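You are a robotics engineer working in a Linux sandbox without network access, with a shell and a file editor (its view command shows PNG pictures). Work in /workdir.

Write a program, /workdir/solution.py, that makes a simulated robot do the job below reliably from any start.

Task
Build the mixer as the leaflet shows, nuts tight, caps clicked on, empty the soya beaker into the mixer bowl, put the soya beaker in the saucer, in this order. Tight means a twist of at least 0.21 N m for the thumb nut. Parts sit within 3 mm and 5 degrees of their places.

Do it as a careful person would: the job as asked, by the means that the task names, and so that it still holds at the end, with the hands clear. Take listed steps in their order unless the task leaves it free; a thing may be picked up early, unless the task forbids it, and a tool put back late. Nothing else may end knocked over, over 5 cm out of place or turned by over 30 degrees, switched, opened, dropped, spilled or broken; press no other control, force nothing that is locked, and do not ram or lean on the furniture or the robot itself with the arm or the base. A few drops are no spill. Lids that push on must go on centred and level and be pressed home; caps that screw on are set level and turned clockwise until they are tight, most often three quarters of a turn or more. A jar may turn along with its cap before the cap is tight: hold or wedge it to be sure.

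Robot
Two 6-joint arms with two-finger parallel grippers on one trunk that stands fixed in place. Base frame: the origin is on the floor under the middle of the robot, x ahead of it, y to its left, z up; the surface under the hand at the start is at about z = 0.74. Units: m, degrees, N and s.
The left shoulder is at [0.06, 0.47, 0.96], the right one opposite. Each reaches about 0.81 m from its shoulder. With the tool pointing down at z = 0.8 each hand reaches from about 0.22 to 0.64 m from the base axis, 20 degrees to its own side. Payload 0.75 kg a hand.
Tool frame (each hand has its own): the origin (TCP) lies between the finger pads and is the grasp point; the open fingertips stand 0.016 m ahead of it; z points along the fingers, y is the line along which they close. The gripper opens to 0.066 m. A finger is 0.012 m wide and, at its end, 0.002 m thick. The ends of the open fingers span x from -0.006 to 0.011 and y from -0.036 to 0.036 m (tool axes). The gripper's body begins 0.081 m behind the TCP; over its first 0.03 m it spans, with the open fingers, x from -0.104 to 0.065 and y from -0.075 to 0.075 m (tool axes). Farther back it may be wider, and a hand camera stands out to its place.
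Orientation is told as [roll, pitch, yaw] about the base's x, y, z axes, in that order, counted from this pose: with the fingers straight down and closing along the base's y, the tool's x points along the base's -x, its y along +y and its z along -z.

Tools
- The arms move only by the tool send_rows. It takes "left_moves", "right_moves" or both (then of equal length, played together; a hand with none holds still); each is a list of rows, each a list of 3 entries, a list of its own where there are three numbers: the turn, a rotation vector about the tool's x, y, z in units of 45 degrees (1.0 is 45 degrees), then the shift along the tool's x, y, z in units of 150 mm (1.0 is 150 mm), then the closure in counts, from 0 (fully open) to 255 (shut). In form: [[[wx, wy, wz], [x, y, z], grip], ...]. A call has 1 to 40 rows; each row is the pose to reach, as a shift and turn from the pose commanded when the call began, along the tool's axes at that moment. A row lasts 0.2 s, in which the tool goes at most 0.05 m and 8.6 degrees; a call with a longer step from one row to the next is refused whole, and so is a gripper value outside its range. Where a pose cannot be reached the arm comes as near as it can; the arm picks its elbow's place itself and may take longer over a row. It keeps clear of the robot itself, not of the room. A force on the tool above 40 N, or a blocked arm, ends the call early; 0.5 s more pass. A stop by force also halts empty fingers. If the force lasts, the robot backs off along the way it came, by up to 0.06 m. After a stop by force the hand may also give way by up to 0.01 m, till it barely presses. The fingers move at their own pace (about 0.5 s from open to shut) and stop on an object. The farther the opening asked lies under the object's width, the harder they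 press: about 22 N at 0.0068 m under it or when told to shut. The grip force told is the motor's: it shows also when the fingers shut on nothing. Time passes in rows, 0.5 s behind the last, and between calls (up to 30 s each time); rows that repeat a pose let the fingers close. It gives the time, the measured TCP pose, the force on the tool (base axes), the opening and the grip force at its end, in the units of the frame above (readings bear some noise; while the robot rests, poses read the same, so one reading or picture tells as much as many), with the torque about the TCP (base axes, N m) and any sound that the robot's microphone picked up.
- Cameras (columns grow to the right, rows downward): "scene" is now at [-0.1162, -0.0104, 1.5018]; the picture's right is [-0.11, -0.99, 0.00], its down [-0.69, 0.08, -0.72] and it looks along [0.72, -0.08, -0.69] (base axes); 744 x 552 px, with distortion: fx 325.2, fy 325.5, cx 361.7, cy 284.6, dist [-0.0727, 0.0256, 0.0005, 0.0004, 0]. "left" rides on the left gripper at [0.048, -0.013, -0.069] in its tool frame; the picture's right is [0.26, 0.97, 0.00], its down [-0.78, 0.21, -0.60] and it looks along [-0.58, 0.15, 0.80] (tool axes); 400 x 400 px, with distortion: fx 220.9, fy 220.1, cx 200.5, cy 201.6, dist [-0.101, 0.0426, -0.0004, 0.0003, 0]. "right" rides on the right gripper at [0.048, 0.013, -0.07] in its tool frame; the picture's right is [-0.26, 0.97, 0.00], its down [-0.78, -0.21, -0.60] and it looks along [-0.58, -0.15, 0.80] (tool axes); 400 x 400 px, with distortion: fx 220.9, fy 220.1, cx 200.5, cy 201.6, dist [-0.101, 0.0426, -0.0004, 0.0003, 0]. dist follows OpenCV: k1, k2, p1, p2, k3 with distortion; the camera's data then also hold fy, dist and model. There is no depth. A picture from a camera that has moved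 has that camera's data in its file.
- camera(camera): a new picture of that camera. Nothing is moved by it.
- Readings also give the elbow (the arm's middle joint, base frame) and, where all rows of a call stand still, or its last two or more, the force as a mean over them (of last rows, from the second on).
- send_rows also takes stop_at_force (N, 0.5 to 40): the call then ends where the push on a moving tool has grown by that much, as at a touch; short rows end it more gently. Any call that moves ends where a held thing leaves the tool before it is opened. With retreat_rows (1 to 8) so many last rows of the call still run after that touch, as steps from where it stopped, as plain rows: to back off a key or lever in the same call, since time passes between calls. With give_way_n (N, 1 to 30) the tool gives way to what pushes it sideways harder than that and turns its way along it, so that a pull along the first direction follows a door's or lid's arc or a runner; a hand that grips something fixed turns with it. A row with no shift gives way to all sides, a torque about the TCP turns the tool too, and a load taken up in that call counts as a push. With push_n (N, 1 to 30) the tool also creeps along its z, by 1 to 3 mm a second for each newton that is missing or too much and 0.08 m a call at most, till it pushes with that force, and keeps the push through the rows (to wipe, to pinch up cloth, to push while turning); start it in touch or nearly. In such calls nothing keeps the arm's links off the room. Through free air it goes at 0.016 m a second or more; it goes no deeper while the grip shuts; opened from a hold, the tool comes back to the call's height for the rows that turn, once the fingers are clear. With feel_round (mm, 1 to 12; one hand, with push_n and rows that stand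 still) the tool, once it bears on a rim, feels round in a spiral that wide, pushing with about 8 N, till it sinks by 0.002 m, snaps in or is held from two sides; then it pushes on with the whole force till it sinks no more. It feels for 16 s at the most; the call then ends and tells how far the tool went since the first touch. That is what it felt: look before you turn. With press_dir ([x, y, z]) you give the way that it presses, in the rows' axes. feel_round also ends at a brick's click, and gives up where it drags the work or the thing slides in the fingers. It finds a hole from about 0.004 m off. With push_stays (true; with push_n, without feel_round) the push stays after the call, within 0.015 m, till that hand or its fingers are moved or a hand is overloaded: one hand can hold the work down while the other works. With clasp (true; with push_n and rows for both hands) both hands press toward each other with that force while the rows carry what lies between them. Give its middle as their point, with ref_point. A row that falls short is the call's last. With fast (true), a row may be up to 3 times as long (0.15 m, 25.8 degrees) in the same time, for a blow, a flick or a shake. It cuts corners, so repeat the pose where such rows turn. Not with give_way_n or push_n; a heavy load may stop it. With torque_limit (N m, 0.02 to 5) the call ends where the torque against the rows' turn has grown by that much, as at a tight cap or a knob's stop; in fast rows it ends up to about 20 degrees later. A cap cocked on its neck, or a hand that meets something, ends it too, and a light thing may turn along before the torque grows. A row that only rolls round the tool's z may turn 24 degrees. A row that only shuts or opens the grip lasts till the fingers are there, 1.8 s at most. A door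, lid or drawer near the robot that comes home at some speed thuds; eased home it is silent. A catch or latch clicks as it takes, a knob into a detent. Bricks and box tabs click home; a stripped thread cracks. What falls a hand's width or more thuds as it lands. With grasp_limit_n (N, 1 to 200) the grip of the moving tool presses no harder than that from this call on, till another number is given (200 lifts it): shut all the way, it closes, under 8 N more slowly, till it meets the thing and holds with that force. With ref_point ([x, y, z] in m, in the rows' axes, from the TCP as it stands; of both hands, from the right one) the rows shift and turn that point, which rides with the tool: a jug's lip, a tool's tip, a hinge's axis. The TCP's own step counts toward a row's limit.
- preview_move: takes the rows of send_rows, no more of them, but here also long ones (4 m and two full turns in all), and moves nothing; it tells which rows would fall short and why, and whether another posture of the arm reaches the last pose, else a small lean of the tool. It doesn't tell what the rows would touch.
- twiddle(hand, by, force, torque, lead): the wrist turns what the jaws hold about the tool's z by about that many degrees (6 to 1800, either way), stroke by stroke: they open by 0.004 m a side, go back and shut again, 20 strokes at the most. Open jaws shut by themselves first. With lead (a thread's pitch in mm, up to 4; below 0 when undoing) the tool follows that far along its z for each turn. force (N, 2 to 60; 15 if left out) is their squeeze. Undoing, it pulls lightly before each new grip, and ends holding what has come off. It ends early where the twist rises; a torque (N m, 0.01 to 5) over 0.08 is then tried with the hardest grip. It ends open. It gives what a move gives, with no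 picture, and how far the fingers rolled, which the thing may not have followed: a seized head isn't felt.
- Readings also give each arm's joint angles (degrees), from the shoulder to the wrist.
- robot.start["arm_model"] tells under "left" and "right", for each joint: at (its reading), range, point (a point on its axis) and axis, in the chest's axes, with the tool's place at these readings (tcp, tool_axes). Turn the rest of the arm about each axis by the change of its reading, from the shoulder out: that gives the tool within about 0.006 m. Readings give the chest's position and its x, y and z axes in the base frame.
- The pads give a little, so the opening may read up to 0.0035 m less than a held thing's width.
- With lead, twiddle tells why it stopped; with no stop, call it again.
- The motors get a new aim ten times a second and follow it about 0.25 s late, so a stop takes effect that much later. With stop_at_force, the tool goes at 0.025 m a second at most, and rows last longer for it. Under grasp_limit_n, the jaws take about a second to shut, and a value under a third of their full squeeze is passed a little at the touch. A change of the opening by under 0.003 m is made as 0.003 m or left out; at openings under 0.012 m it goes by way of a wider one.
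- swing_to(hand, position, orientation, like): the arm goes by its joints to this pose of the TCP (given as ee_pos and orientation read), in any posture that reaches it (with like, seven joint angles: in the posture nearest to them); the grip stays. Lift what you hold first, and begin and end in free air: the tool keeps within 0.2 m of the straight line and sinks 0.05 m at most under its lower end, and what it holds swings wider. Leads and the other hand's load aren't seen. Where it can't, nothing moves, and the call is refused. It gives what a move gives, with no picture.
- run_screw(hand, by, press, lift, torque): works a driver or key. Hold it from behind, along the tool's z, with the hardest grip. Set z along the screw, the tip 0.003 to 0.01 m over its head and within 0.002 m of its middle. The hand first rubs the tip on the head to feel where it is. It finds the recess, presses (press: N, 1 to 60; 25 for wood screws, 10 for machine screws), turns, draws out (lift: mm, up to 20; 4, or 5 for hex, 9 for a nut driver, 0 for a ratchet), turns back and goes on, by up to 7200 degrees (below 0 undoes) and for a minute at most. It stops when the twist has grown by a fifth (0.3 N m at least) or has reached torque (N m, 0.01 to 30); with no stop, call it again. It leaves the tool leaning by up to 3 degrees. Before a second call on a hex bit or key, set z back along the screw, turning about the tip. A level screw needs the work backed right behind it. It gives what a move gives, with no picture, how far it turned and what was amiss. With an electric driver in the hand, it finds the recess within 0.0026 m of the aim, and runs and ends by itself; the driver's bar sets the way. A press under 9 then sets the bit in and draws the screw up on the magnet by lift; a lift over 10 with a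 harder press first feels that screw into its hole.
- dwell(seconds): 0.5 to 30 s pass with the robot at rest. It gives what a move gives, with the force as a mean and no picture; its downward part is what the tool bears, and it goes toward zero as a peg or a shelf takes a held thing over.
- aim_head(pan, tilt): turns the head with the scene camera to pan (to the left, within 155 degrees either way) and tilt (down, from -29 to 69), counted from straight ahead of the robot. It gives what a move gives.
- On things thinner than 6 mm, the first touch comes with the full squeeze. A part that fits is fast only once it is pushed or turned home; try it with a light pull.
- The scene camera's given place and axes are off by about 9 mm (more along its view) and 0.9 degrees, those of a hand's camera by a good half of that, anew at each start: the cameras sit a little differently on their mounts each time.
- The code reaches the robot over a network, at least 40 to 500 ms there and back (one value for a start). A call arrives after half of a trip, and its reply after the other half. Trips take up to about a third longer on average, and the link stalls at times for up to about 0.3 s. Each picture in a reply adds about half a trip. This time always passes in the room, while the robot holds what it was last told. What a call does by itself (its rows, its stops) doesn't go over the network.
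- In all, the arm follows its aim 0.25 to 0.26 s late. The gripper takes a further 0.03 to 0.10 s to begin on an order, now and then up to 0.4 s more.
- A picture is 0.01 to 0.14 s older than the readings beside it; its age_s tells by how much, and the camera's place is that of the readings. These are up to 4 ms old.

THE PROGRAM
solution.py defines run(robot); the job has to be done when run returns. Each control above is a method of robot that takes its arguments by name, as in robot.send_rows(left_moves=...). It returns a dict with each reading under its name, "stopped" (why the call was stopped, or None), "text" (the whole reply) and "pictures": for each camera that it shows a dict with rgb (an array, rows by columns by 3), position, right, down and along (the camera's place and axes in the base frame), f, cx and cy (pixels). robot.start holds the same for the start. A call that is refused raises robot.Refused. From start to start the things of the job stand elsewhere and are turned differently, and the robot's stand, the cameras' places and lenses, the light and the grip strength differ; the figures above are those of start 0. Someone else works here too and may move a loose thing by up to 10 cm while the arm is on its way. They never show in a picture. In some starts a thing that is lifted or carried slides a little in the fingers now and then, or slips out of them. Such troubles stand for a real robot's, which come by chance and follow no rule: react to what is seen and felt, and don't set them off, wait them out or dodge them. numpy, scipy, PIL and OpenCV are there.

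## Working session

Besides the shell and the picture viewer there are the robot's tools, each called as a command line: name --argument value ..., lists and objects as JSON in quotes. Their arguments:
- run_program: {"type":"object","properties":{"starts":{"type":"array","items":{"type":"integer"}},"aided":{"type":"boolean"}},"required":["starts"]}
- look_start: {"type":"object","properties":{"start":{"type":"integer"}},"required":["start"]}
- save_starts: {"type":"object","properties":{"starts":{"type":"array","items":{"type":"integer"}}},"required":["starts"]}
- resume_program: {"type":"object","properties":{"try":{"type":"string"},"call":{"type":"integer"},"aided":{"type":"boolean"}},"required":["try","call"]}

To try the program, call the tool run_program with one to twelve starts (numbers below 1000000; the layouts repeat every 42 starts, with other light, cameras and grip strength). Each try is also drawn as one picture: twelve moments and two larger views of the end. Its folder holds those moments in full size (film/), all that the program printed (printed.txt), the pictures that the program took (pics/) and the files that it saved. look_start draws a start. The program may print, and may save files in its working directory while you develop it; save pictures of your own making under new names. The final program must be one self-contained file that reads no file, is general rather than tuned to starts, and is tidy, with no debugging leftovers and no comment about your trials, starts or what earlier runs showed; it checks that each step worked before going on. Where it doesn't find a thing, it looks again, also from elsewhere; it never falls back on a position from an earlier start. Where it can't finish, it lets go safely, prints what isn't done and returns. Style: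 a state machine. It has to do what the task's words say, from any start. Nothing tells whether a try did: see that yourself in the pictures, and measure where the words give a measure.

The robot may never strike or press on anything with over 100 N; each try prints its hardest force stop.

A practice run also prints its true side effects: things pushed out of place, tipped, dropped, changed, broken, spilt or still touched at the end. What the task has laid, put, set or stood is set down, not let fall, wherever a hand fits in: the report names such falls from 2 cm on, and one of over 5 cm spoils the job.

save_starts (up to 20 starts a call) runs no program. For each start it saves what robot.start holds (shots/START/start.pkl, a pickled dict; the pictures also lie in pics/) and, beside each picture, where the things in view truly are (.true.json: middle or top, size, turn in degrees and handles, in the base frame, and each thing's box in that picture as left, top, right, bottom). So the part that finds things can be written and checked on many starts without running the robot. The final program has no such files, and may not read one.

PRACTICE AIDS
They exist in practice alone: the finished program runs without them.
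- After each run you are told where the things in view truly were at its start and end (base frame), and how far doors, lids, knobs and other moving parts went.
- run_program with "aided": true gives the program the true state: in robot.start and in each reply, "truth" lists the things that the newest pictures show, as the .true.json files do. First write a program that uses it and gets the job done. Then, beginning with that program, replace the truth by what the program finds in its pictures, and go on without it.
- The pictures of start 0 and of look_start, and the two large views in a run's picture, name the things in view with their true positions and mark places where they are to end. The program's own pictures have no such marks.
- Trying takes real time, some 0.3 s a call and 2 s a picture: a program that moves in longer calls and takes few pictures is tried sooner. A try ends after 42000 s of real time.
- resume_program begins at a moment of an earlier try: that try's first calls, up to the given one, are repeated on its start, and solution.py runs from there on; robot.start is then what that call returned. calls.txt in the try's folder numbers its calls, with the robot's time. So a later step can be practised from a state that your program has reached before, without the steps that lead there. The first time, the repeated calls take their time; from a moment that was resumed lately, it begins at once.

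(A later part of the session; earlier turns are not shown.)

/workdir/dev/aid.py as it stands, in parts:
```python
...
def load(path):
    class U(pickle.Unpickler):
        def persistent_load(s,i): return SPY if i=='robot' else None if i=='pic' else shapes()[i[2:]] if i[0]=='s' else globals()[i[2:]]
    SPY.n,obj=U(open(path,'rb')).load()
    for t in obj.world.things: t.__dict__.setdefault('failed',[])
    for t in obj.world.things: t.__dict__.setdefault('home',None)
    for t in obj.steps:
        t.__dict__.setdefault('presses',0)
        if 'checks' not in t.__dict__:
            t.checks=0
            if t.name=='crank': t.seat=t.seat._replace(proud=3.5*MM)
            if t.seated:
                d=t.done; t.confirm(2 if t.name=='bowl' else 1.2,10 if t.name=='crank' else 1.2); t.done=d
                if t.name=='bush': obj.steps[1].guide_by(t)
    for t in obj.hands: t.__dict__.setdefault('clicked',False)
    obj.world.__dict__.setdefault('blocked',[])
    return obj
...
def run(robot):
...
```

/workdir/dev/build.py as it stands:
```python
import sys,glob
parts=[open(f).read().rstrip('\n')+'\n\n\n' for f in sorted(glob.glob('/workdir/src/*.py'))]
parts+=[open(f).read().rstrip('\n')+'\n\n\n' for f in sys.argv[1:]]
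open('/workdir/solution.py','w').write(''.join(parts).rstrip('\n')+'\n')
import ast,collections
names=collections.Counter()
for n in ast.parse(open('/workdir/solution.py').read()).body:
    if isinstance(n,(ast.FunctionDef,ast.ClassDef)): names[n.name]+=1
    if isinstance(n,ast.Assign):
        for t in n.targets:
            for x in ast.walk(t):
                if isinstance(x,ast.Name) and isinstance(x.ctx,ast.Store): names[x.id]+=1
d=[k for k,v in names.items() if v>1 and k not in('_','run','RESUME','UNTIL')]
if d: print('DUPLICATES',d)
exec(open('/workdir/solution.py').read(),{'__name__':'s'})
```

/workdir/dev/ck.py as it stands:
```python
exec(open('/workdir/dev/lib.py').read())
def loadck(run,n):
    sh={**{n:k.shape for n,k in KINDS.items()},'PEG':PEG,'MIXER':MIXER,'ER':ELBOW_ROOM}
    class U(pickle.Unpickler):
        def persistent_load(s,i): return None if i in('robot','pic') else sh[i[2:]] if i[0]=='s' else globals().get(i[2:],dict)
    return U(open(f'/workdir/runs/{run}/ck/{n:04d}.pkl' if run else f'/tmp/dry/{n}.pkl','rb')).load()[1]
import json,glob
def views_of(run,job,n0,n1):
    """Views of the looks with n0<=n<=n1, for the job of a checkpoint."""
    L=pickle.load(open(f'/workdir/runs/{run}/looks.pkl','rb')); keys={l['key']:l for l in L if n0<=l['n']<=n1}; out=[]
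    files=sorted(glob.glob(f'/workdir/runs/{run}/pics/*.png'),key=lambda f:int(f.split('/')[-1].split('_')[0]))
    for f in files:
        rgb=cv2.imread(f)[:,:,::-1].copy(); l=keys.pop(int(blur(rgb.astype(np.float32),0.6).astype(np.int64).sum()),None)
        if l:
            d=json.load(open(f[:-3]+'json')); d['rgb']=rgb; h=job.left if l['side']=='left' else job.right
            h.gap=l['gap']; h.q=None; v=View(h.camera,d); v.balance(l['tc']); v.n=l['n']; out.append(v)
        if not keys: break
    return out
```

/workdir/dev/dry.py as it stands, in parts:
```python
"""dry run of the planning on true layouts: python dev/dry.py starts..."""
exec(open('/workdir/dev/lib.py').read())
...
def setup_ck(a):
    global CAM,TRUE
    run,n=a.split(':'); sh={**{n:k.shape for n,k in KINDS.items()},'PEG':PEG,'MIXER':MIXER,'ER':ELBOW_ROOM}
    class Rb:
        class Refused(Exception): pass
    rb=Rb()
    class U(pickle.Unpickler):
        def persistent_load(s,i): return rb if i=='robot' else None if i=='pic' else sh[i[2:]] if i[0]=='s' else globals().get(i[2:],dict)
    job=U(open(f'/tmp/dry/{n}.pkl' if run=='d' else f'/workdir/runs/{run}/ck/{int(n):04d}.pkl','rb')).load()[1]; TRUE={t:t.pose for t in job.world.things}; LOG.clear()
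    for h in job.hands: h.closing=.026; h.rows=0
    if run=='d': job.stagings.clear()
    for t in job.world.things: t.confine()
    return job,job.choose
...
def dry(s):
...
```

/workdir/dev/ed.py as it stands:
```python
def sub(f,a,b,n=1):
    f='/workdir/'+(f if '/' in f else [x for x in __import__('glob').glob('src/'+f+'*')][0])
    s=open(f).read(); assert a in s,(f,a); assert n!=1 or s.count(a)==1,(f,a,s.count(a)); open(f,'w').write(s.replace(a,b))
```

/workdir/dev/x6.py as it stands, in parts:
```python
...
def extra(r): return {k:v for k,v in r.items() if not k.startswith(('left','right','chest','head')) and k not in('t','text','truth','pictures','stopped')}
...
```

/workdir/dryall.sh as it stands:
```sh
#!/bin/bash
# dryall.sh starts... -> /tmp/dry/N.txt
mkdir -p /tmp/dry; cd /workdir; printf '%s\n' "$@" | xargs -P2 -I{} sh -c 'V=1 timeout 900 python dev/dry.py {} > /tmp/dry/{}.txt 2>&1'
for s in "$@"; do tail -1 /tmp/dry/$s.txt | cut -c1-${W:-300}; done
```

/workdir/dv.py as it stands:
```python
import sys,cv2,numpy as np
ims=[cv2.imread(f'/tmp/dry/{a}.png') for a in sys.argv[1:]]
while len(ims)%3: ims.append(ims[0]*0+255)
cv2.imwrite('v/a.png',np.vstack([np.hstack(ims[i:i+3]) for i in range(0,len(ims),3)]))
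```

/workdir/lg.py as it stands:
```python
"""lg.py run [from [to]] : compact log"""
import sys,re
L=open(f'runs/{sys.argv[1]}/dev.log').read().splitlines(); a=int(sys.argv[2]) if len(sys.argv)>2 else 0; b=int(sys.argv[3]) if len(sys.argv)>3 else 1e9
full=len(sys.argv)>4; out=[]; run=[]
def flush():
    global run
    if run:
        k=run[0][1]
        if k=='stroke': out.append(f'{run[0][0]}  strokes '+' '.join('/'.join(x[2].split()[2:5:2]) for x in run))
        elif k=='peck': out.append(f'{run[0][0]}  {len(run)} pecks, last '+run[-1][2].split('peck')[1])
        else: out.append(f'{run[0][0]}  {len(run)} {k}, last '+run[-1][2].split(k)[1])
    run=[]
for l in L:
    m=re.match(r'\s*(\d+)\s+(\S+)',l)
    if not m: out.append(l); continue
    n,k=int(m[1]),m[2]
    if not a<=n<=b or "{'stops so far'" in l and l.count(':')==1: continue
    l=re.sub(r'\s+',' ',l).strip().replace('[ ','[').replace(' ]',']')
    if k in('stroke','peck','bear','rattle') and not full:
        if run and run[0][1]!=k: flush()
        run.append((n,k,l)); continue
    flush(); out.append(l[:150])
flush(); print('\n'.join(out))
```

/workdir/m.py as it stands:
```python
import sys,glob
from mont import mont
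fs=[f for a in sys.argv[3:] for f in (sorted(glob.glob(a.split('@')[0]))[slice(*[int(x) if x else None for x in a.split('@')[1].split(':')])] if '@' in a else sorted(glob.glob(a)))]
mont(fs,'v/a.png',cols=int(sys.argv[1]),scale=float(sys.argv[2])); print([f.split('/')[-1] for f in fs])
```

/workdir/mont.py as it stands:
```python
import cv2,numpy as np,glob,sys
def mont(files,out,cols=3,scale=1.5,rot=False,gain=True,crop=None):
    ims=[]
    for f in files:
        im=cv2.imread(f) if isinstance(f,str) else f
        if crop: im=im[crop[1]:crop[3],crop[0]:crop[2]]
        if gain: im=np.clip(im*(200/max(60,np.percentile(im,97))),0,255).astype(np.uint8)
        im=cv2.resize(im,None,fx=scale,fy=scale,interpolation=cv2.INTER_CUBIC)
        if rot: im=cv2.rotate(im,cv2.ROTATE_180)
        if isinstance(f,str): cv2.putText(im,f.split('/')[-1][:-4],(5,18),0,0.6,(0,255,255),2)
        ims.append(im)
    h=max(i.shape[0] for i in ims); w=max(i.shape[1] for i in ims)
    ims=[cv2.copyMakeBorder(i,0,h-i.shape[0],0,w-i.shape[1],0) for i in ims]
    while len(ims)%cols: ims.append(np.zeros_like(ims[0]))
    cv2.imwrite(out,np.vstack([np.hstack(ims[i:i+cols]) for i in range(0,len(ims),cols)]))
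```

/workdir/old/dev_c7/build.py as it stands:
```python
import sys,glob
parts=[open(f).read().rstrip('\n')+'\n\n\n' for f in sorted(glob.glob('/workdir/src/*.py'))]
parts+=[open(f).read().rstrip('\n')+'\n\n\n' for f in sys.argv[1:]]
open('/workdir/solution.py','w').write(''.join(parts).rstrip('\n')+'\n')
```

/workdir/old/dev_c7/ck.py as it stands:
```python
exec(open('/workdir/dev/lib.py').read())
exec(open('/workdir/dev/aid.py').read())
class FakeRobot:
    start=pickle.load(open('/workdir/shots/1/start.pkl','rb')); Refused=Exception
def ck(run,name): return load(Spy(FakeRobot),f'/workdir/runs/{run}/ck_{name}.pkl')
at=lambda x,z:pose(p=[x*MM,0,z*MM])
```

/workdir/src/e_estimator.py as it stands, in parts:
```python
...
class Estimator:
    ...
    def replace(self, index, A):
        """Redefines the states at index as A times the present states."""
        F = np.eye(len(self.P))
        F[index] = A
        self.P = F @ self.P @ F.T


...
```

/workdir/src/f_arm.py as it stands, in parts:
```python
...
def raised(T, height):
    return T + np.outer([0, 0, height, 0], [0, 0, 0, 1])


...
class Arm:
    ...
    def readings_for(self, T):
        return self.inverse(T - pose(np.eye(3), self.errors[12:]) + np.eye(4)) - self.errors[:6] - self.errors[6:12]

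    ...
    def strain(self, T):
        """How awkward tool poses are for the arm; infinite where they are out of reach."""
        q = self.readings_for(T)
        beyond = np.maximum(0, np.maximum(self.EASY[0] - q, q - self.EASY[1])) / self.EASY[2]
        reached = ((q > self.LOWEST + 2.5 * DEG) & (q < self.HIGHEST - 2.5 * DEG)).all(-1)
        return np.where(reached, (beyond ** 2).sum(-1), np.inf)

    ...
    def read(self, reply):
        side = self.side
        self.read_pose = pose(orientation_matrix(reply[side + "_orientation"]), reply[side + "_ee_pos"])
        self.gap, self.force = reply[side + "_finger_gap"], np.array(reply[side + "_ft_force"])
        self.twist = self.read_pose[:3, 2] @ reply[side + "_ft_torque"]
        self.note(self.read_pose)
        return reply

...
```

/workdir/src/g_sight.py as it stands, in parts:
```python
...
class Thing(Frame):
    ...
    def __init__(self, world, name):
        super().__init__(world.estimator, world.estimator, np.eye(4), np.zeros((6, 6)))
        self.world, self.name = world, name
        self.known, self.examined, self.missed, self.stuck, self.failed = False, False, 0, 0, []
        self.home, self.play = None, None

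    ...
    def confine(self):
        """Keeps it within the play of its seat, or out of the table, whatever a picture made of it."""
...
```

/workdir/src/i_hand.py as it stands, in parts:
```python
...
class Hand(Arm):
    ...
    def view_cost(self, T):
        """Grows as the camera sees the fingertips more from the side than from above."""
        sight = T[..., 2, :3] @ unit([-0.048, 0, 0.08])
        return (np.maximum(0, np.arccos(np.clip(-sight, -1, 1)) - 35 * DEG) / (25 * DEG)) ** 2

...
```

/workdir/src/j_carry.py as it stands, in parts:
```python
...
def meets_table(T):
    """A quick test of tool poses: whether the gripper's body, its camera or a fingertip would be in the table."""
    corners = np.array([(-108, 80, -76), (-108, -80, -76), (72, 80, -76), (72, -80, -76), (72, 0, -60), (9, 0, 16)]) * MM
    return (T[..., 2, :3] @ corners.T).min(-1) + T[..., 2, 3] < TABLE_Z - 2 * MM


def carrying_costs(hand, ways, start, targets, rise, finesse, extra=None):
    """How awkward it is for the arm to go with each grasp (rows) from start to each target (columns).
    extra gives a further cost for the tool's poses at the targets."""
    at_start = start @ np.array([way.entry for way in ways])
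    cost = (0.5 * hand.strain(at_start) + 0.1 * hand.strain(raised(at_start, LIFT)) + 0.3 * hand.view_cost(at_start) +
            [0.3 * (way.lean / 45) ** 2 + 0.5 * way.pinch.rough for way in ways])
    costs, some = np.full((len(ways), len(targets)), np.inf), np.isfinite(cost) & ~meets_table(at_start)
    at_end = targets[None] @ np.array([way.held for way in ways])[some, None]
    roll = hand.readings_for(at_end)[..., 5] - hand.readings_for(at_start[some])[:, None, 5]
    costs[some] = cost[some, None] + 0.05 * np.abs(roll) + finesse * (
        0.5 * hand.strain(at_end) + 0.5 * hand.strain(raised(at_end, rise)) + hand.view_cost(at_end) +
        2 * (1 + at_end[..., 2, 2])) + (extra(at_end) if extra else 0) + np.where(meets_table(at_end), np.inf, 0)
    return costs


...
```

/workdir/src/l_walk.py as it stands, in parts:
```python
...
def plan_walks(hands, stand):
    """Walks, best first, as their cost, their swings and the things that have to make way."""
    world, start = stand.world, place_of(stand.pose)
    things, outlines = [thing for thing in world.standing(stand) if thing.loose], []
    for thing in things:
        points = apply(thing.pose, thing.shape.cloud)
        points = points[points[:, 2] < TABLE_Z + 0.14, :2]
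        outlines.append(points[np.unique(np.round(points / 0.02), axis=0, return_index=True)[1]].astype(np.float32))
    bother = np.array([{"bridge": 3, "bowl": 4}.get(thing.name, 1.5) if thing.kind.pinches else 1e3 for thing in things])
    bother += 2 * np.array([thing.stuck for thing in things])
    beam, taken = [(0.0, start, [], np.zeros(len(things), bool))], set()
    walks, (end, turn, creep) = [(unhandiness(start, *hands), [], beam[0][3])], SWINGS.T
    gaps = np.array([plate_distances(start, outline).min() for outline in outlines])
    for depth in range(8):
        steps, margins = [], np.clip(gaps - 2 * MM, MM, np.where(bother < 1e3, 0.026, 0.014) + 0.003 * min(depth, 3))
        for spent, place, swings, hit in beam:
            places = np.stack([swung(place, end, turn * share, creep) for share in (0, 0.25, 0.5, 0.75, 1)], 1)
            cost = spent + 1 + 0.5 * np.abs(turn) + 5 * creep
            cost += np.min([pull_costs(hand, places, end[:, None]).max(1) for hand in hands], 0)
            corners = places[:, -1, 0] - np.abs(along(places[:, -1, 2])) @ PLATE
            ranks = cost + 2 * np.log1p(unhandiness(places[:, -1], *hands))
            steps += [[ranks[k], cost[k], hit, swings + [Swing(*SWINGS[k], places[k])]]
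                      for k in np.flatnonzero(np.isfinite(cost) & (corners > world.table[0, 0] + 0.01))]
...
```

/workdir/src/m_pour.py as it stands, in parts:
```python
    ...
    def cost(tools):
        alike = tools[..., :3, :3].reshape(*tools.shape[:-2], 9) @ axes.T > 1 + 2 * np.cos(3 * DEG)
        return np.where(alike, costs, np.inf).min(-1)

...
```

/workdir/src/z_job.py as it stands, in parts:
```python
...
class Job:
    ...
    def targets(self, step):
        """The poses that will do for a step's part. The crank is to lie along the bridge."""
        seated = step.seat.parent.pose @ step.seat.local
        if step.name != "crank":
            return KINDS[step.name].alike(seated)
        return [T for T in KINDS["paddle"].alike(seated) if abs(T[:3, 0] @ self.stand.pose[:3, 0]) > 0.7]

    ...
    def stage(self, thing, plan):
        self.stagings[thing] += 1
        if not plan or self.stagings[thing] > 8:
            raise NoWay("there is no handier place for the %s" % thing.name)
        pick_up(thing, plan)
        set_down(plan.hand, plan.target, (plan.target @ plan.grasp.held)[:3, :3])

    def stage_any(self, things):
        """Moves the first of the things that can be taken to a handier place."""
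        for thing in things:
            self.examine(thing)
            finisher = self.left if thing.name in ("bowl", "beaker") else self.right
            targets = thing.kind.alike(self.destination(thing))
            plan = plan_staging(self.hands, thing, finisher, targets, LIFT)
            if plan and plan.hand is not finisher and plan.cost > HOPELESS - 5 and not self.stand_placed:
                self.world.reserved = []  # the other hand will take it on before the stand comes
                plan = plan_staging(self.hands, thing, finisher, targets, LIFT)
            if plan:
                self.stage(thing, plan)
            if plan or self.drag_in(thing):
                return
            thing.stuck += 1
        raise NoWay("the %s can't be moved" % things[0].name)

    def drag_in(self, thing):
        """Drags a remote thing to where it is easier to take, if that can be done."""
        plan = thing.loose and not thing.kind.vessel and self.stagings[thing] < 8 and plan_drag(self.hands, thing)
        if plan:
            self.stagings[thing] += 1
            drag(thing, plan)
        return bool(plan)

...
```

```bash
cd /workdir && python - <<'E'
exec(open('dev/ed.py').read())
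sub('j_carry','''    costs, some = np.full((len(ways), len(targets)), np.inf), np.isfinite(cost) & ~meets_table(at_start)
    at_end = targets[None] @ np.array([way.held for way in ways])[some, None]
    roll = hand.readings_for(at_end)[..., 5] - hand.readings_for(at_start[some])[:, None, 5]
    costs[some] = cost[some, None] + 0.05 * np.abs(roll) + finesse * (
        0.5 * hand.strain(at_end) + 0.5 * hand.strain(raised(at_end, rise)) + hand.view_cost(at_end) +
        2 * (1 + at_end[..., 2, 2])) + (extra(at_end) if extra else 0) + np.where(meets_table(at_end), np.inf, 0)
    return costs
''','''    costs, good = np.full((len(ways), len(targets)), np.inf), np.flatnonzero(np.isfinite(cost) & ~meets_table(at_start))
    for some in np.array_split(good, len(good) * len(targets) // 50000 + 1):
        at_end = targets[None] @ np.array([way.held for way in ways])[some, None]
        roll = hand.readings_for(at_end)[..., 5] - hand.readings_for(at_start[some])[:, None, 5]
        costs[some] = cost[some, None] + 0.05 * np.abs(roll) + finesse * (
            0.5 * hand.strain(at_end) + 0.5 * hand.strain(raised(at_end, rise)) + hand.view_cost(at_end) +
            2 * (1 + at_end[..., 2, 2])) + (extra(at_end) if extra else 0) + np.where(meets_table(at_end), np.inf, 0)
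    return costs
''')
E
for s in 21 22 27; do head -1 /tmp/dry/$s.txt | cut -c1-400; done; python dev/why.py 22:crank_cap;  python dv.py 21a 21b 22a 22b 27a 27b
```

```text
    bridge:r1.2>(620,-432) nut:r0.4>(500,-396) paddle:r0.7>(548,-348) paddle:r0.6>(548,-348) paddle:r0.6>(548,-348) paddle:r0.6>(548,-348) paddle:r0.6>(548,-348) paddle:r0.6>(548,-348) paddle:r0.6>(548,-348) paddle:r0.6>(548,-348) ! ! !
    bridge:r1.1>(560,-432) ! ! !
    bridge:r0.2>(464,-564) nut:r0.3>(464,-372) nut:r0.6>(584,-384) shaft_cap:r0.3>(524,-396) paddle:r1.2>(536,-312) paddle:r1.1>(536,-312) paddle:r1.1>(536,-312) paddle:r1.1>(536,-312) paddle:r1.1>(536,-312) paddle:r1.1>(536,-312) paddle:r1.1>(536,-312) paddle:r1.1>(536,-312) ! ! !
== 22
crank cap [ 445. -269.  751.] z [-0.23  0.97  0.  ] x [-0.  0. -1.] near: [('stand', 44), ('board', 30), ('bridge', 46), ('sleeve', 53), ('sleeve', 76), ('shaft cap', 94), ('paddle', 43)] wall 402
left 88 0
right 88 71
    lean44 w38 p[ 0.  0. 19.] q[  33   37   98  -13   49 -157] over-9(j6) clear-3.4(stand) acc=-
    lean0 w21 p[ 0.  0. 24.] q[ 28  36 100   0  43 100] over-23(j5) clear-12.3(stand) acc=-
    lean44 w38 p[ 0.  0. 19.] q[ 23  35 101  16  42  -7] over-21(j5) clear-12.5(paddle) acc=-
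    lean46 w38 p[ 0.  0. 19.] q[  36   32  111  -31   30 -136] over-10(j5) clear-13.6(trunk/forearm) acc=-
```

View /workdir/v/a.png

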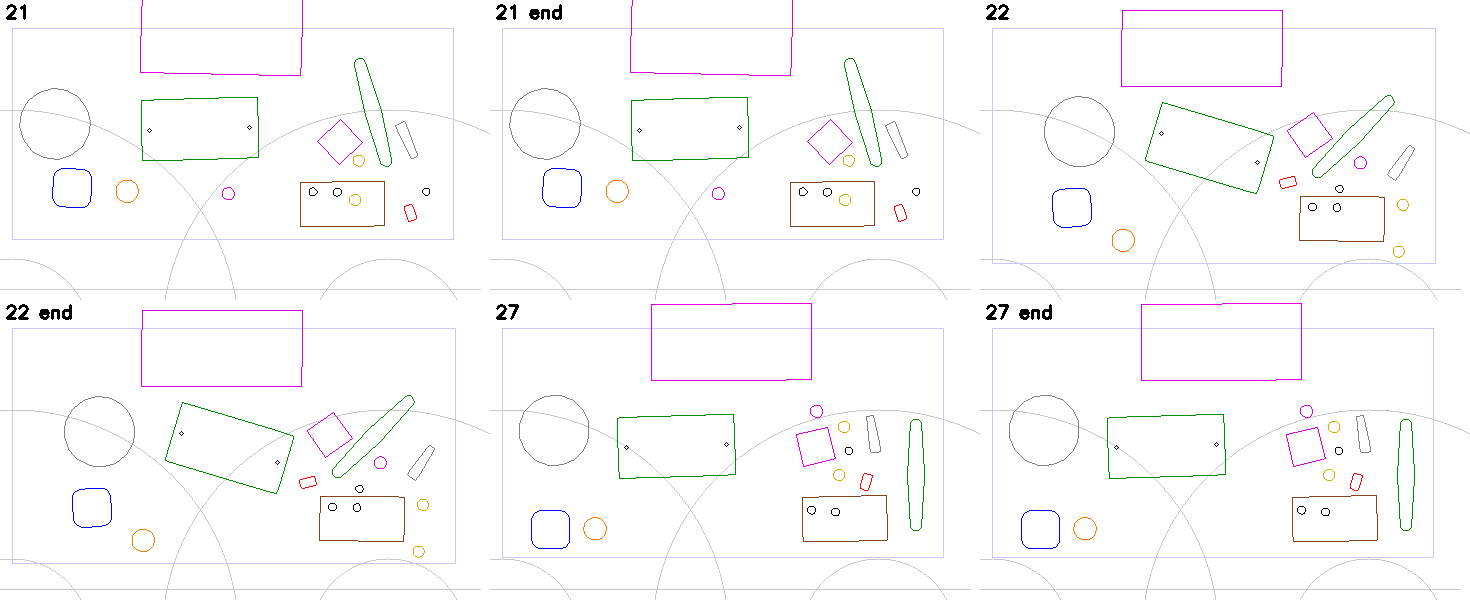

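```bash
cd /workdir && python - <<'E'
exec(open('dev/ed.py').read())
sub('z_job','''            if plan:
                self.stage(thing, plan)
            if plan or self.drag_in(thing):
                return
            thing.stuck += 1
''','''            thing.stubborn += 1 if plan else 3
            if plan:
                self.stage(thing, plan)
            if plan or self.drag_in(thing):
                return
''')
sub('g_sight','self.stuck','self.stubborn')
sub('l_walk','''    bother += 2 * np.array([thing.stuck for thing in things])
''','''    stubborn = np.array([thing.stubborn for thing in things])
    berths = np.where((bother < 1e3) & (stubborn == 0), 0.026, 0.014)
    bother += stubborn ** 2
''')
sub('l_walk','np.where(bother < 1e3, 0.026, 0.014) + 0.003','berths + 0.003')
s=open('dev/aid.py').read().replace("    for t in obj.world.things: t.__dict__.setdefault('failed',[])\n","    for t in obj.world.things: t.__dict__.setdefault('stubborn',0)\n"); open('dev/aid.py','w').write(s)
s=open('dev/dry.py').read().replace("for t in job.world.things: t.confine()","for t in job.world.things: t.confine(); t.__dict__.setdefault('stubborn',0)"); open('dev/dry.py','w').write(s)
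E
J=1 F=5 SEED=2 W=200 ./dryall.sh 21 22 27 4;  for s in 21 22 27; do head -1 /tmp/dry/$s.txt | cut -c1-300; done
```

```text
21 OK t107 mem 382 rows 5558 [ 465 -128  131] pulls 6 moves 4 ['beaker:l6.1>(430,320)']
22 OK t64 mem 474 rows 4929 [ 412 -112  -49] pulls 4 moves 2 ['beaker:l4.8>(382,271)'] walk_stand/stage_any: the crank cap can't be moved
27 OK t104 mem 415 rows 5499 [ 420 -118  128] pulls 5 moves 5 ['beaker:l4.9>(326,349)']
4 OK t58 mem 521 rows 5009 [ 424 -129  136] pulls 2 moves 4 
    bridge:r1.2>(620,-432) nut:r0.4>(500,-396) paddle:r0.7>(548,-348) bush:r0.5>(476,-588) pullr6 pulll32 pulll41 pullr-11 pullr-11 pullr-17 bowl:l2.1 paddle:r0.0 sleeve:r0.0 sleeve:r0.0 bridge:r0.1 bush:r0.3 nut:r0.2 nut:r0.1 crank:r0.1 crank_cap:r3.2 shaft_cap:r0.3 beaker:l6.1>(430,320)
    bridge:r1.1>(560,-432) ! pullr11 crank_cap:r1.8>(356,-240) pulll17 pullr-11 pullr41 bowl:l0.2 paddle:r0.0 sleeve:r0.0 sleeve:r0.0 bridge:r0.0 bush:r0.2 nut:r0.3 nut:r0.2 crank:r0.4 crank_cap:r0.1 shaft_cap:r0.3 beaker:l4.8>(382,271)
    bridge:r0.2>(464,-564) nut:r0.3>(464,-372) nut:r0.6>(584,-384) shaft_cap:r0.3>(524,-396) paddle:r1.2>(536,-312) pullr6 pulll41 pullr11 pullr-32c pullr11 bowl:l0.2 paddle:r0.0 sleeve:r0.0 sleeve:r0.0 bridge:r0.1 bush:r0.4 nut:r0.1 nut:r0.1 crank:r0.1 crank_cap:r3.4 shaft_cap:r0.2 beaker:l4.9>(326
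```

```bash
cd /workdir
python dev/build.py dev/aid.py
```

```text
(no output)
```

run_program --starts '[12,19,25,4]' --aided true

```text
start 12: the program ran to its end; ended at 2312 s after 954 calls; force stops 0; side effects: none; picture: runs/063_start12/film.png
truly, at the start (base frame, m): mixer stand middle [0.49, -0.103, 0.808], turned 91.0 degrees; mixer bowl middle [0.53, 0.263, 0.776], turned -23.0 degrees; mixer paddle middle [0.556, -0.338, 0.807], turned -78.0 degrees; mixer bridge middle [0.314, -0.139, 0.745], turned -93.0 degrees; long sleeve middle [0.412, -0.352, 0.795], turned -111.0 degrees; long sleeve middle [0.391, -0.408, 0.795], turned -111.0 degrees; shaft bush middle [0.515, -0.462, 0.75], turned -49.0 degrees; mixer crank middle [0.652, -0.519, 0.757], turned 169.0 degrees; thumb nut middle [0.319, 0.047, 0.747], turned 101.0 degrees; thumb nut middle [0.377, -0.329, 0.755], turned 53.0 degrees; shaft cap middle [0.263, -0.494, 0.749], turned -72.0 degrees; crank cap middle [0.548, -0.559, 0.751], turned 169.0 degrees; soya beaker middle [0.344, 0.147, 0.783], turned 127.0 degrees; saucer top [0.324, 0.282, 0.744], turned -55.0 degrees; peg board middle [0.359, -0.412, 0.753], turned -111.0 degrees; saucer middle [0.324, 0.282, 0.746], turned -55.0 degrees
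truly, at the end (base frame, m): mixer stand middle [0.403, -0.15, 0.808], turned 130.0 degrees; mixer bowl middle [0.403, -0.148, 0.79], turned -136.0 degrees; mixer paddle middle [0.402, -0.149, 0.825], turned -48.0 degrees; mixer bridge middle [0.403, -0.15, 0.854], turned -50.0 degrees; long sleeve middle [0.483, -0.246, 0.801], turned -91.0 degrees; long sleeve middle [0.322, -0.054, 0.801], turned -64.0 degrees; mixer crank middle [0.379, -0.124, 0.885], turned 131.0 degrees; thumb nut middle [0.484, -0.245, 0.866], turned 87.0 degrees; thumb nut middle [0.323, -0.054, 0.866], turned 41.0 degrees; shaft cap middle [0.402, -0.149, 0.89], turned -36.0 degrees; crank cap middle [0.356, -0.097, 0.898], turned -28.0 degrees; soya beaker middle [0.325, 0.283, 0.787], turned 164.0 degrees; saucer top [0.324, 0.282, 0.744], turned -55.0 degrees; peg board middle [0.356, -0.412, 0.753], turned -111.0 degrees; saucer middle [0.324, 0.282, 0.746], turned -55.0 degrees
The job is done.

start 19: the program ran to its end; ended at 1185 s after 568 calls; force stops 0; side effects: none; picture: runs/063_start19/film.png
truly, at the start (base frame, m): mixer stand middle [0.474, -0.086, 0.808], turned 172.0 degrees; mixer bowl middle [0.485, 0.165, 0.776], turned 48.0 degrees; mixer paddle middle [0.595, -0.303, 0.807], turned -90.0 degrees; mixer bridge middle [0.257, -0.054, 0.745], turned -79.0 degrees; long sleeve middle [0.319, -0.278, 0.795], turned -73.0 degrees; long sleeve middle [0.336, -0.335, 0.795], turned -73.0 degrees; shaft bush middle [0.436, -0.494, 0.75], turned -52.0 degrees; mixer crank middle [0.507, -0.449, 0.757], turned -108.0 degrees; thumb nut middle [0.272, -0.386, 0.755], turned 103.0 degrees; thumb nut middle [0.467, -0.238, 0.747], turned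 83.0 degrees; shaft cap middle [0.452, -0.416, 0.748], turned -88.0 degrees; crank cap middle [0.352, -0.244, 0.755], turned -32.0 degrees; soya beaker middle [0.294, 0.141, 0.783], turned -90.0 degrees; saucer top [0.315, 0.362, 0.744], turned -74.0 degrees; saucer middle [0.315, 0.362, 0.746], turned -74.0 degrees; peg board middle [0.314, -0.358, 0.753], turned -73.0 degrees
truly, at the end (base frame, m): mixer stand middle [0.437, -0.155, 0.808], turned 141.0 degrees; mixer bowl middle [0.438, -0.154, 0.79], turned 42.0 degrees; mixer paddle middle [0.441, -0.15, 0.827], turned -38.0 degrees; mixer bridge middle [0.446, -0.146, 0.841], turned 135.0 degrees; long sleeve middle [0.535, -0.233, 0.802], turned -73.0 degrees; long sleeve middle [0.34, -0.077, 0.801], turned -32.0 degrees; shaft bush middle [0.436, -0.494, 0.75], turned -52.0 degrees; mixer crank middle [0.507, -0.449, 0.757], turned -108.0 degrees; thumb nut middle [0.272, -0.386, 0.755], turned 103.0 degrees; thumb nut middle [0.444, -0.334, 0.747], turned 69.0 degrees; shaft cap middle [0.452, -0.416, 0.748], turned -88.0 degrees; crank cap middle [0.563, -0.488, 0.751], turned 150.0 degrees; soya beaker middle [0.294, 0.141, 0.783], turned -90.0 degrees; saucer top [0.315, 0.362, 0.744], turned -74.0 degrees; saucer middle [0.315, 0.362, 0.746], turned -74.0 degrees; peg board middle [0.313, -0.358, 0.753], turned -73.0 degrees
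Not done: fit the bridge, fit the bush, fit the nut, fit the nut, fit the crank, fit the crank cap, fit the shaft cap, empty the beaker, put the beaker in the saucer

start 25: the program ran to its end; ended at 2056 s after 1032 calls; force stops 0; side effects: none; picture: runs/063_start25/film.png
truly, at the start (base frame, m): mixer stand middle [0.505, -0.025, 0.808], turned -70.0 degrees; mixer bowl middle [0.48, 0.353, 0.776], turned -18.0 degrees; mixer paddle middle [0.569, -0.286, 0.807], turned 0.0 degrees; mixer bridge middle [0.282, -0.05, 0.745], turned -71.0 degrees; long sleeve middle [0.357, -0.336, 0.795], turned -110.0 degrees; long sleeve middle [0.336, -0.392, 0.795], turned -110.0 degrees; shaft bush middle [0.426, -0.28, 0.75], turned -166.0 degrees; mixer crank middle [0.585, -0.394, 0.757], turned -26.0 degrees; thumb nut middle [0.267, 0.067, 0.749], turned -75.0 degrees; thumb nut middle [0.321, -0.479, 0.755], turned -176.0 degrees; shaft cap middle [0.49, -0.479, 0.748], turned 175.0 degrees; crank cap middle [0.681, -0.419, 0.751], turned -169.0 degrees; soya beaker middle [0.339, 0.146, 0.783], turned -4.0 degrees; saucer top [0.288, 0.29, 0.744], turned -87.0 degrees; saucer middle [0.288, 0.29, 0.746], turned -87.0 degrees; peg board middle [0.304, -0.397, 0.753], turned -110.0 degrees
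truly, at the end (base frame, m): mixer stand middle [0.415, -0.1, 0.808], turned -41.0 degrees; mixer bowl middle [0.413, -0.099, 0.79], turned -29.0 degrees; mixer paddle middle [0.414, -0.1, 0.825], turned 46.0 degrees; mixer bridge middle [0.414, -0.1, 0.854], turned -41.0 degrees; long sleeve middle [0.509, -0.183, 0.801], turned -96.0 degrees; long sleeve middle [0.32, -0.018, 0.801], turned -64.0 degrees; shaft bush middle [0.414, -0.1, 0.859], turned -150.0 degrees; mixer crank middle [0.44, -0.123, 0.885], turned -43.0 degrees; thumb nut middle [0.509, -0.182, 0.866], turned -134.0 degrees; thumb nut middle [0.32, -0.018, 0.866], turned -161.0 degrees; shaft cap middle [0.415, -0.1, 0.89], turned -139.0 degrees; crank cap middle [0.466, -0.147, 0.898], turned 127.0 degrees; soya beaker middle [0.286, 0.288, 0.787], turned -1.0 degrees; saucer top [0.288, 0.29, 0.744], turned -87.0 degrees; peg board middle [0.3, -0.399, 0.753], turned -110.0 degrees; saucer middle [0.288, 0.29, 0.746], turned -87.0 degrees
The job is done.

start 4: the program ran to its end; ended at 2167 s after 966 calls; force stops 3, the hardest at 40 N; side effects: none; picture: runs/063_start4/film.png
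truly, at the start (base frame, m): mixer stand middle [0.462, -0.037, 0.808], turned -177.0 degrees; mixer bowl middle [0.538, 0.262, 0.776], turned -153.0 degrees; mixer paddle middle [0.55, -0.383, 0.807], turned -134.0 degrees; mixer bridge middle [0.249, -0.06, 0.745], turned -93.0 degrees; long sleeve middle [0.307, -0.312, 0.795], turned -78.0 degrees; long sleeve middle [0.32, -0.371, 0.795], turned -78.0 degrees; shaft bush middle [0.368, -0.602, 0.75], turned 89.0 degrees; mixer crank middle [0.539, -0.554, 0.757], turned 1.0 degrees; thumb nut middle [0.344, -0.174, 0.747], turned 125.0 degrees; thumb nut middle [0.44, -0.236, 0.747], turned 28.0 degrees; shaft cap middle [0.398, -0.438, 0.748], turned 29.0 degrees; crank cap middle [0.313, -0.412, 0.759], turned 52.0 degrees; soya beaker middle [0.339, 0.101, 0.783], turned 14.0 degrees; saucer top [0.298, 0.249, 0.744], turned -78.0 degrees; peg board middle [0.296, -0.391, 0.753], turned -78.0 degrees; saucer middle [0.298, 0.249, 0.746], turned -78.0 degrees
truly, at the end (base frame, m): mixer stand middle [0.416, -0.127, 0.808], turned 144.0 degrees; mixer bowl middle [0.417, -0.126, 0.79], turned 153.0 degrees; mixer paddle middle [0.417, -0.127, 0.825], turned -128.0 degrees; mixer bridge middle [0.416, -0.127, 0.854], turned -37.0 degrees; long sleeve middle [0.516, -0.201, 0.801], turned -88.0 degrees; long sleeve middle [0.315, -0.053, 0.801], turned -43.0 degrees; shaft bush middle [0.417, -0.126, 0.859], turned 166.0 degrees; mixer crank middle [0.445, -0.148, 0.883], turned -38.0 degrees; thumb nut middle [0.316, -0.053, 0.866], turned 117.0 degrees; thumb nut middle [0.517, -0.201, 0.866], turned -51.0 degrees; shaft cap middle [0.433, -0.17, 0.767], turned -36.0 degrees; crank cap middle [0.474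, -0.171, 0.893], turned -95.0 degrees; soya beaker middle [0.3, 0.246, 0.787], turned 33.0 degrees; saucer top [0.298, 0.249, 0.744], turned -78.0 degrees; peg board middle [0.294, -0.393, 0.753], turned -77.0 degrees; saucer middle [0.298, 0.249, 0.746], turned -78.0 degrees
In doubt: the shaft cap may not sit as it should
The job is done.
```

```bash
cd /workdir; for s in 12 25; do echo "--- $s"; python lg.py 063_start$s | grep "SETBACK\|pecks\|final\|!!\|rattle" | cut -c1-110 | tr '\n' ';' | sed 's/, last  off//g'; echo; done; echo --- 19; python lg.py 063_start19 | grep -v "== \(walk\|check\|fetch\|fit\)" | cut -c1-170 | tail -50; echo --- 4;  python lg.py 063_start4 | grep "SETBACK\|pecks\|final\|!!\|rattle" | cut -c1-110 | tr '\n' ';' | sed 's/, last  off//g'; python lg.py 063_start4 800 | cut -c1-170
```

```text
--- 12
153  3 pecks [1.4 0.] at [-2. -0.1 1.];192  1 pecks [0. 0.] at [-3.6 0. 9.6];197  2 rattle, last  2.2 [2.7 2.3 1.8];236  6 pecks [-0.7 -1.2] at [-2.2 -1.1 114.6];268  1 rattle, last  86.9 [-1.2 -0.7 79.2];302  1 pecks [0. 0.] at [-0.2 0.8 117.8];307  2 rattle, last  71.7 [0. 1.1 67.7];339 !! row 7 (right hand): the held thing left the tool; the commanded pose is now the;339 SETBACK the bridge slipped out of the fingers fit/approach/travel/check;374  1 pecks [0. 0.] at [-1. 1.4 23.1];379  1 rattle, last  9.4 [-0.6 0.6 4.3];412  1 pecks [0. 0.] at [-1.1 -0.5 37.4];418  1 rattle, last  10.0 [0.7 -1.1 5.9];444  2 pecks [0. 0.] at [-0.8 -0.5 8.7];550 final twist -0.42;574  1 pecks [0. 0.] at [-0.6 -0.4 9.8];684 final twist -0.38;709  1 pecks [0. 0.] at [-1.4 1.7 14.6];773  1 pecks [0. 0.] at [-0.6 1.2 16.2];846  1 pecks [0. 0.] at [-1.7 1.4 4.5];
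--- 25
139  8 pecks [0.7 -1.2] at [-0.3 -0.7 1.8];183  2 rattle, last  2.5 [1.9 -0. 1.9];216  4 pecks [-1.4 0.] at [0.8 4. 11.1];238  4 rattle, last  2.2 [1.1 0.8 1.4];278  2 pecks [0. 0.] at [-1.3 0.6 118.4];288  1 rattle, last  90.1 [-0.2 -0.2 83.5];322  1 pecks [0. 0.] at [-0.5 -0.3 117.7];327  1 rattle, last  87.8 [0.6 -0.1 79.5];368  8 pecks [0.7 -1.2] at [-2. 2.1 18.3];436  1 pecks [0. 0.] at [-0.4 -0.4 34.];442  1 rattle, last  8.7 [0.9 -0.5 0.6];475  1 pecks [0. 0.] at [-1. -0.8 10.6];575 final twist -0.39;624  1 pecks [0. 0.] at [0.8 -0.5 12.1];719 final twist -0.38;745  1 pecks [0. 0.] at [0.2 -0.9 14.8];750  1 rattle, last  5.8 [3.2 1.8 2.4];761 SETBACK the crank is not home check_seat;778  1 rattle, last  8.2 [-1. 0.2 1.3];817  2 pecks [0. 0.] at [1. -1.3 14.];876  12 pecks [1.3 -2.2] at [-0.8 -2. 5.7];
--- 19
155 look stand:False 0.31
158 == gather (fit the bowl) t 349
158 == make_room (fit the bowl) t 349
158 pick bowl left cost 0.9 lean 35 w 2 [480.9 164.4 776.3] -> [432.8 -156.1 754.]
168 gap 2.8 in hand [-3.3 1.4 -3.4] turn [-1.1 -4.2 0.4]
178  11 pecks, last  off [-2.4 0.6] at [-3.5 -1.2 1.4]
244 let go at [-1.6 -0.1 -0.6] seen True [1.4 0. -1.1]
248 pick paddle right cost 0.0 lean 0 w 12 [590.8 -304.9 806.8] -> [430.3 -156.1 756.2]
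260 gap 11.0 in hand [-0.2 1.1 0.2] turn [-0.5 -0.5 -0.1]
265  1 pecks, last  off [0. 0.] at [0.3 2.9 8.9]
271 let go at [-0.3 0.3 1.6] seen True [-0.5 -1.6 -1.5]
275 pick sleeve right cost 0.0 lean 0 w 20 [330.2 -337. 795.4] -> [334.7 -76.9 754.7]
284 gap 19.0 in hand [1.2 -0.8 1.] turn [0.9 0.4 0.]
294  1 pecks, last  off [0. 0.] at [-1.8 -0. 117.6]
299  1 rattle, last  80.9 [0.1 -1.1 73.7]
308 let go at [-2. -0.9 -0.6] seen True [0.4 0.4 -0.7]
312 pick sleeve right cost 0.0 lean 0 w 20 [312.9 -279.1 795.8] -> [529.6 -234.6 754.5]
323 gap 19.0 in hand [2. 1.2 0.8] turn [-0.7 0.4 0.]
333  1 pecks, last  off [0. 0.] at [-0.5 -1.2 116.2]
338  1 rattle, last  81.9 [0. -0. 77.]
347 let go at [0. -2.2 0.4] seen True [-0.1 -0. -0.9]
351 pick bridge right cost 0.1 lean 0 w 42 [465.2 -576.3 745.] -> [434.1 -156. 849.7]
362 gap 41.2 in hand [0.8 0.3 -0.1] turn [0.3 -0. -0.]
379  12 pecks, last  off [1.3 -2.2] at [2.3 -2.6 22.6]
445  6 rattle, last  13.7 [1.4 2.6 13.4]
473 let go at [1.4 2.6 13.4] seen True [-0.9 -4.7 12.9]
477 SETBACK the bridge is not home check_seat
477 == recover (fit the bridge) t 963
493 !! row 4 (right hand): the held thing left the tool; the commanded pose is now the
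493 SETBACK the bridge slipped out of the fingers fit/approach/travel/check
493 == recover (fit the bridge) t 992
496 == seek (fit the bridge) t 996
501 look paddle:False 0.39
503 find bridge False 0.36 [433. -150.9 931.8]
503 == seek (fit the bridge) t 1009
503 == survey (fit the bridge) t 1009
509 look paddle:False 0.34
511 look sleeve:False 0.19
513 look paddle:False 0.37
525 find bridge False 0.05 [433. -150.9 931.8]
525 == seek (fit the bridge) t 1067
525 == survey (fit the bridge) t 1067
540 look paddle:False 0.36 sleeve:False 0.19
542 look paddle:False 0.44
546 find bridge False 0.00 [433. -150.9 931.8]
546 == seek (fit the bridge) t 1121
546 == survey (fit the bridge) t 1121
567 find bridge False 0.00 [433. -150.9 931.8]
567 == give_up (fit the bridge) t 1178
568 stand [432.8 -155.7 140.9] t 1185 setbacks 2
--- 4
164 SETBACK no clear way for the left hand fit/approach/travel;196  1 pecks [0. 0.] at [-1.8 1.5 -1.3];222  1 pecks [0. 0.] at [-1.7 0.6 11.8];227  3 rattle, last  2.1 [2.7 -0.5 1.7];267  1 pecks [0. 0.] at [-1. 0. 112.3];272  1 rattle, last  103.9 [0.4 -0.3 95.9];308  1 pecks [0. 0.] at [0.5 -0.5 112.8];316  1 rattle, last  36.5 [1.4 0.3 33.3];349  1 pecks [0. 0.] at [0.5 2.3 20.5];381  1 pecks [0. 0.] at [-0.3 1.4 34.3];414  1 pecks [0. 0.] at [-1. 0.7 11.4];524 final twist -0.41;552  5 pecks [0.7 1.2] at [-0.5 1.3 10.1];662 final twist -0.38;690  1 pecks [0. 0.] at [0.2 -2.5 11.9];728  2 pecks [0. 0.] at [0.4 1.6 16.1];813  1 pecks [0. 0.] at [-1.1 1.5 6.5];837 !! row 3 (right hand): the force on the tool passed its limit at 40 N (the reading;841 SETBACK the shaft cap did not click press_cap;858 !! row 4 (right hand): the force on the tool passed its limit at 40 N (the reading;862 SETBACK the shaft cap did not click press_cap;880 !! row 4 (right hand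): the force on the tool passed its limit at 40 N (the reading;803 gap 16.6 in hand [-2.2 -0.4 1.7] turn [-0. 2.3 -0.]
803 == fit (fit the shaft cap) t 1808
809 look paddle:None 0.00
813  1 pecks, last  off [0. 0.] at [-1.1 1.5 6.5]
817 ++ {'heard': 'thud'}
818 let go at [-2. 2.6 6.8] seen True [-0.5 -0.4 -5.8]
818 == check_seat (fit the shaft cap) t 1840
822 == press_cap (fit the shaft cap) t 1849
831  6 bear, last  [-0. -0. -19.] at [412.6 -132.2 891.1] read [1.8 2.3 32.4] gap 4.1
837 !! row 3 (right hand): the force on the tool passed its limit at 40 N (the reading
837  1 bear, last  [-0. -0. -22.] at [412.4 -132.3 891.9] read [-2.7 -2.6 1.8] gap 4.1
841 look shaft cap:False 0.45
841 SETBACK the shaft cap did not click press_cap
841 == recover (fit the shaft cap) t 1885
844 == press_cap (fit the shaft cap) t 1891
848 look shaft cap:False 0.42
853  5 bear, last  [-0. -0. -16.] at [413.2 -129.3 891.4] read [7.9 9.8 33.7] gap 3.7
858 !! row 4 (right hand): the force on the tool passed its limit at 40 N (the reading
858  1 bear, last  [-0. -0. -19.] at [413.2 -129.1 892.1] read [-1.7 -1.4 3.2] gap 4.1
862 SETBACK the shaft cap did not click press_cap
862 == recover (fit the shaft cap) t 1918
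865 == press_cap (fit the shaft cap) t 1924
875  5 bear, last  [-0. -0. -16.] at [413.9 -128.9 891.5] read [9.3 6.9 34.8] gap 4.1
880 !! row 4 (right hand): the force on the tool passed its limit at 40 N (the reading
880  1 bear, last  [-0. -0. -19.] at [414. -128.9 892.2] read [-0.1 -0.8 3.3] gap 4.1
884 look shaft cap:False 0.74
884 == empty_beaker (empty the beaker) t 1955
884 pick beaker left cost 4.7 lean 61 w 54 [336.6 101.8 782.5] -> [484.1 -82. 841.3]
898 gap 54.4 in hand [0.5 -0.2 0.1] turn [0. 0.4 0.1]
922 == place_beaker (put the beaker in the saucer) t 2074
933 == inspect () t 2099
965 == finish () t 2160
966 stand [414.8 -131.6 142.8] t 2167 setbacks 3
```

```bash
cd /workdir && python lg.py 063_start4 760 822 full | cut -c1-150; S=1 python tr.py 063_start4 800 850 "shaft cap:paddle" paddle:stand| cut -c1-200; L=runs/063_start4/look; python m.py 3 0.65 "$L/080[5-9].jpg" "$L/081*.jpg" "$L/082[0-6].jpg"
```

```text
762 == fetch (fit the shaft cap) t 1718
767 make_out shaft cap True 1.27 axis [-0. -0. -10.]
767 pick shaft cap right cost 3.8 lean 38 w 18 [391.2 -444.3 748.] -> [479.9 -521.2 751.7]
779 gap 16.6 in hand [0.1 -0.3 -1.4] turn [-0.8 1.3 0.7]
787 == fetch (fit the shaft cap) t 1779
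792 make_out shaft cap True 1.16 axis [-4.9 -8.7 -0.]
792 pick shaft cap right cost 2.0 lean 30 w 18 [475.5 -522.8 748.8] -> [413.8 -131.7 882.8]
803 gap 16.6 in hand [-2.2 -0.4 1.7] turn [-0. 2.3 -0.]
803 == fit (fit the shaft cap) t 1808
809 look paddle:None 0.00
813 peck off [0. 0.] at [-1.1 1.5 6.5]
817 ++ {'heard': 'thud'}
818 let go at [-2. 2.6 6.8] seen True [-0.5 -0.4 -5.8]
818 == check_seat (fit the shaft cap) t 1840
822 == press_cap (fit the shaft cap) t 1849
803 | shaft cap* [63.2 -389.7 -44.4] tilt[-28.1 -49.9] yaw150 T[67.0 -387.0 -42.0] t90 y-28 | paddle [-0.4 0.2 17.5] tilt[-0.2 0.1] yaw51 T[1.0 0.0 17.0] t1 y-128 S
805 | shaft cap* [-27.7 -8.5 98.5] tilt[-1.1 -0.6] yaw-98 T[-28.0 -7.0 104.0] t1 y81 | paddle [-0.1 1.5 20.4] tilt[-0.5 -0.4] yaw49 T[1.0 0.0 17.0] t1 y-128 CBCSPS
807 | shaft cap* [-1.4 -0.8 96.5] tilt[-0.4 -1.6] yaw-99 T[-2.0 0.0 101.0] t2 y80 | paddle [0.2 0.9 18.9] tilt[-0.6 -0.7] yaw51 T[1.0 0.0 17.0] t1 y-128 CBCBPS
809 | shaft cap* [-0.6 -2.0 81.3] tilt[-0.9 -0.8] yaw-99 T[-1.0 -1.0 86.0] t2 y80 | paddle [0.5 1.0 19.0] tilt[-0.6 -0.7] yaw51 T[1.0 0.0 17.0] t1 y-128 CBCBS
818 | shaft cap [-0.6 -1.8 57.7] tilt[-0.6 -1.2] yaw51 T[16.0 -44.0 -58.0] t90 y-36 | paddle [0.5 1.5 19.7] tilt[-0.6 -1.1] yaw51 T[1.0 1.0 17.0] t1 y-128 CBSPS
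821 | shaft cap [-0.2 -1.3 57.3] tilt[-0.3 -0.5] yaw51 T[16.0 -44.0 -58.0] t90 y-36 | paddle [0.4 1.2 16.6] tilt[-0.3 -0.5] yaw51 T[1.0 1.0 17.0] t1 y-128 BCP
822 | shaft cap [-1.7 0.4 58.0] tilt[-0.2 -0.1] yaw51 T[16.0 -44.0 -58.0] t90 y-36 | paddle [-0.2 0.9 16.6] tilt[-0.1 -0.1] yaw51 T[1.0 1.0 17.0] t1 y-128 BCSPS
826 | shaft cap [-0.6 -0.1 60.0] tilt[-0.2 -0.2] yaw51 T[16.0 -44.0 -58.0] t90 y-36 | paddle [-0.2 0.9 17.1] tilt[-0.2 -0.3] yaw51 T[1.0 1.0 17.0] t1 y-128 SBCPS
841 | shaft cap [-0.5 -0.1 59.9] tilt[-0.2 -0.3] yaw51 T[16.0 -43.0 -58.0] t90 y-36 | paddle [-0.3 0.8 17.1] tilt[-0.1 -0.3] yaw51 T[1.0 0.0 17.0] t1 y-128 SBCPs
848 | shaft cap [-0.5 -0.2 60.0] tilt[-0.3 -0.3] yaw51 T[16.0 -43.0 -58.0] t90 y-36 | paddle [-0.3 0.9 17.1] tilt[-0.2 -0.4] yaw51 T[1.0 0.0 17.0] t1 y-128 SBCPs
849 | shaft cap [-0.4 1.2 53.3] tilt[-0.2 -0.4] yaw51 T[16.0 -43.0 -58.0] t90 y-36 | paddle [-0.3 0.9 17.1] tilt[-0.3 -0.5] yaw51 T[1.0 0.0 17.0] t1 y-128 PSBS
['0805.jpg', '0807.jpg', '0809.jpg', '0818.jpg', '0821.jpg', '0822.jpg', '0826.jpg']
```

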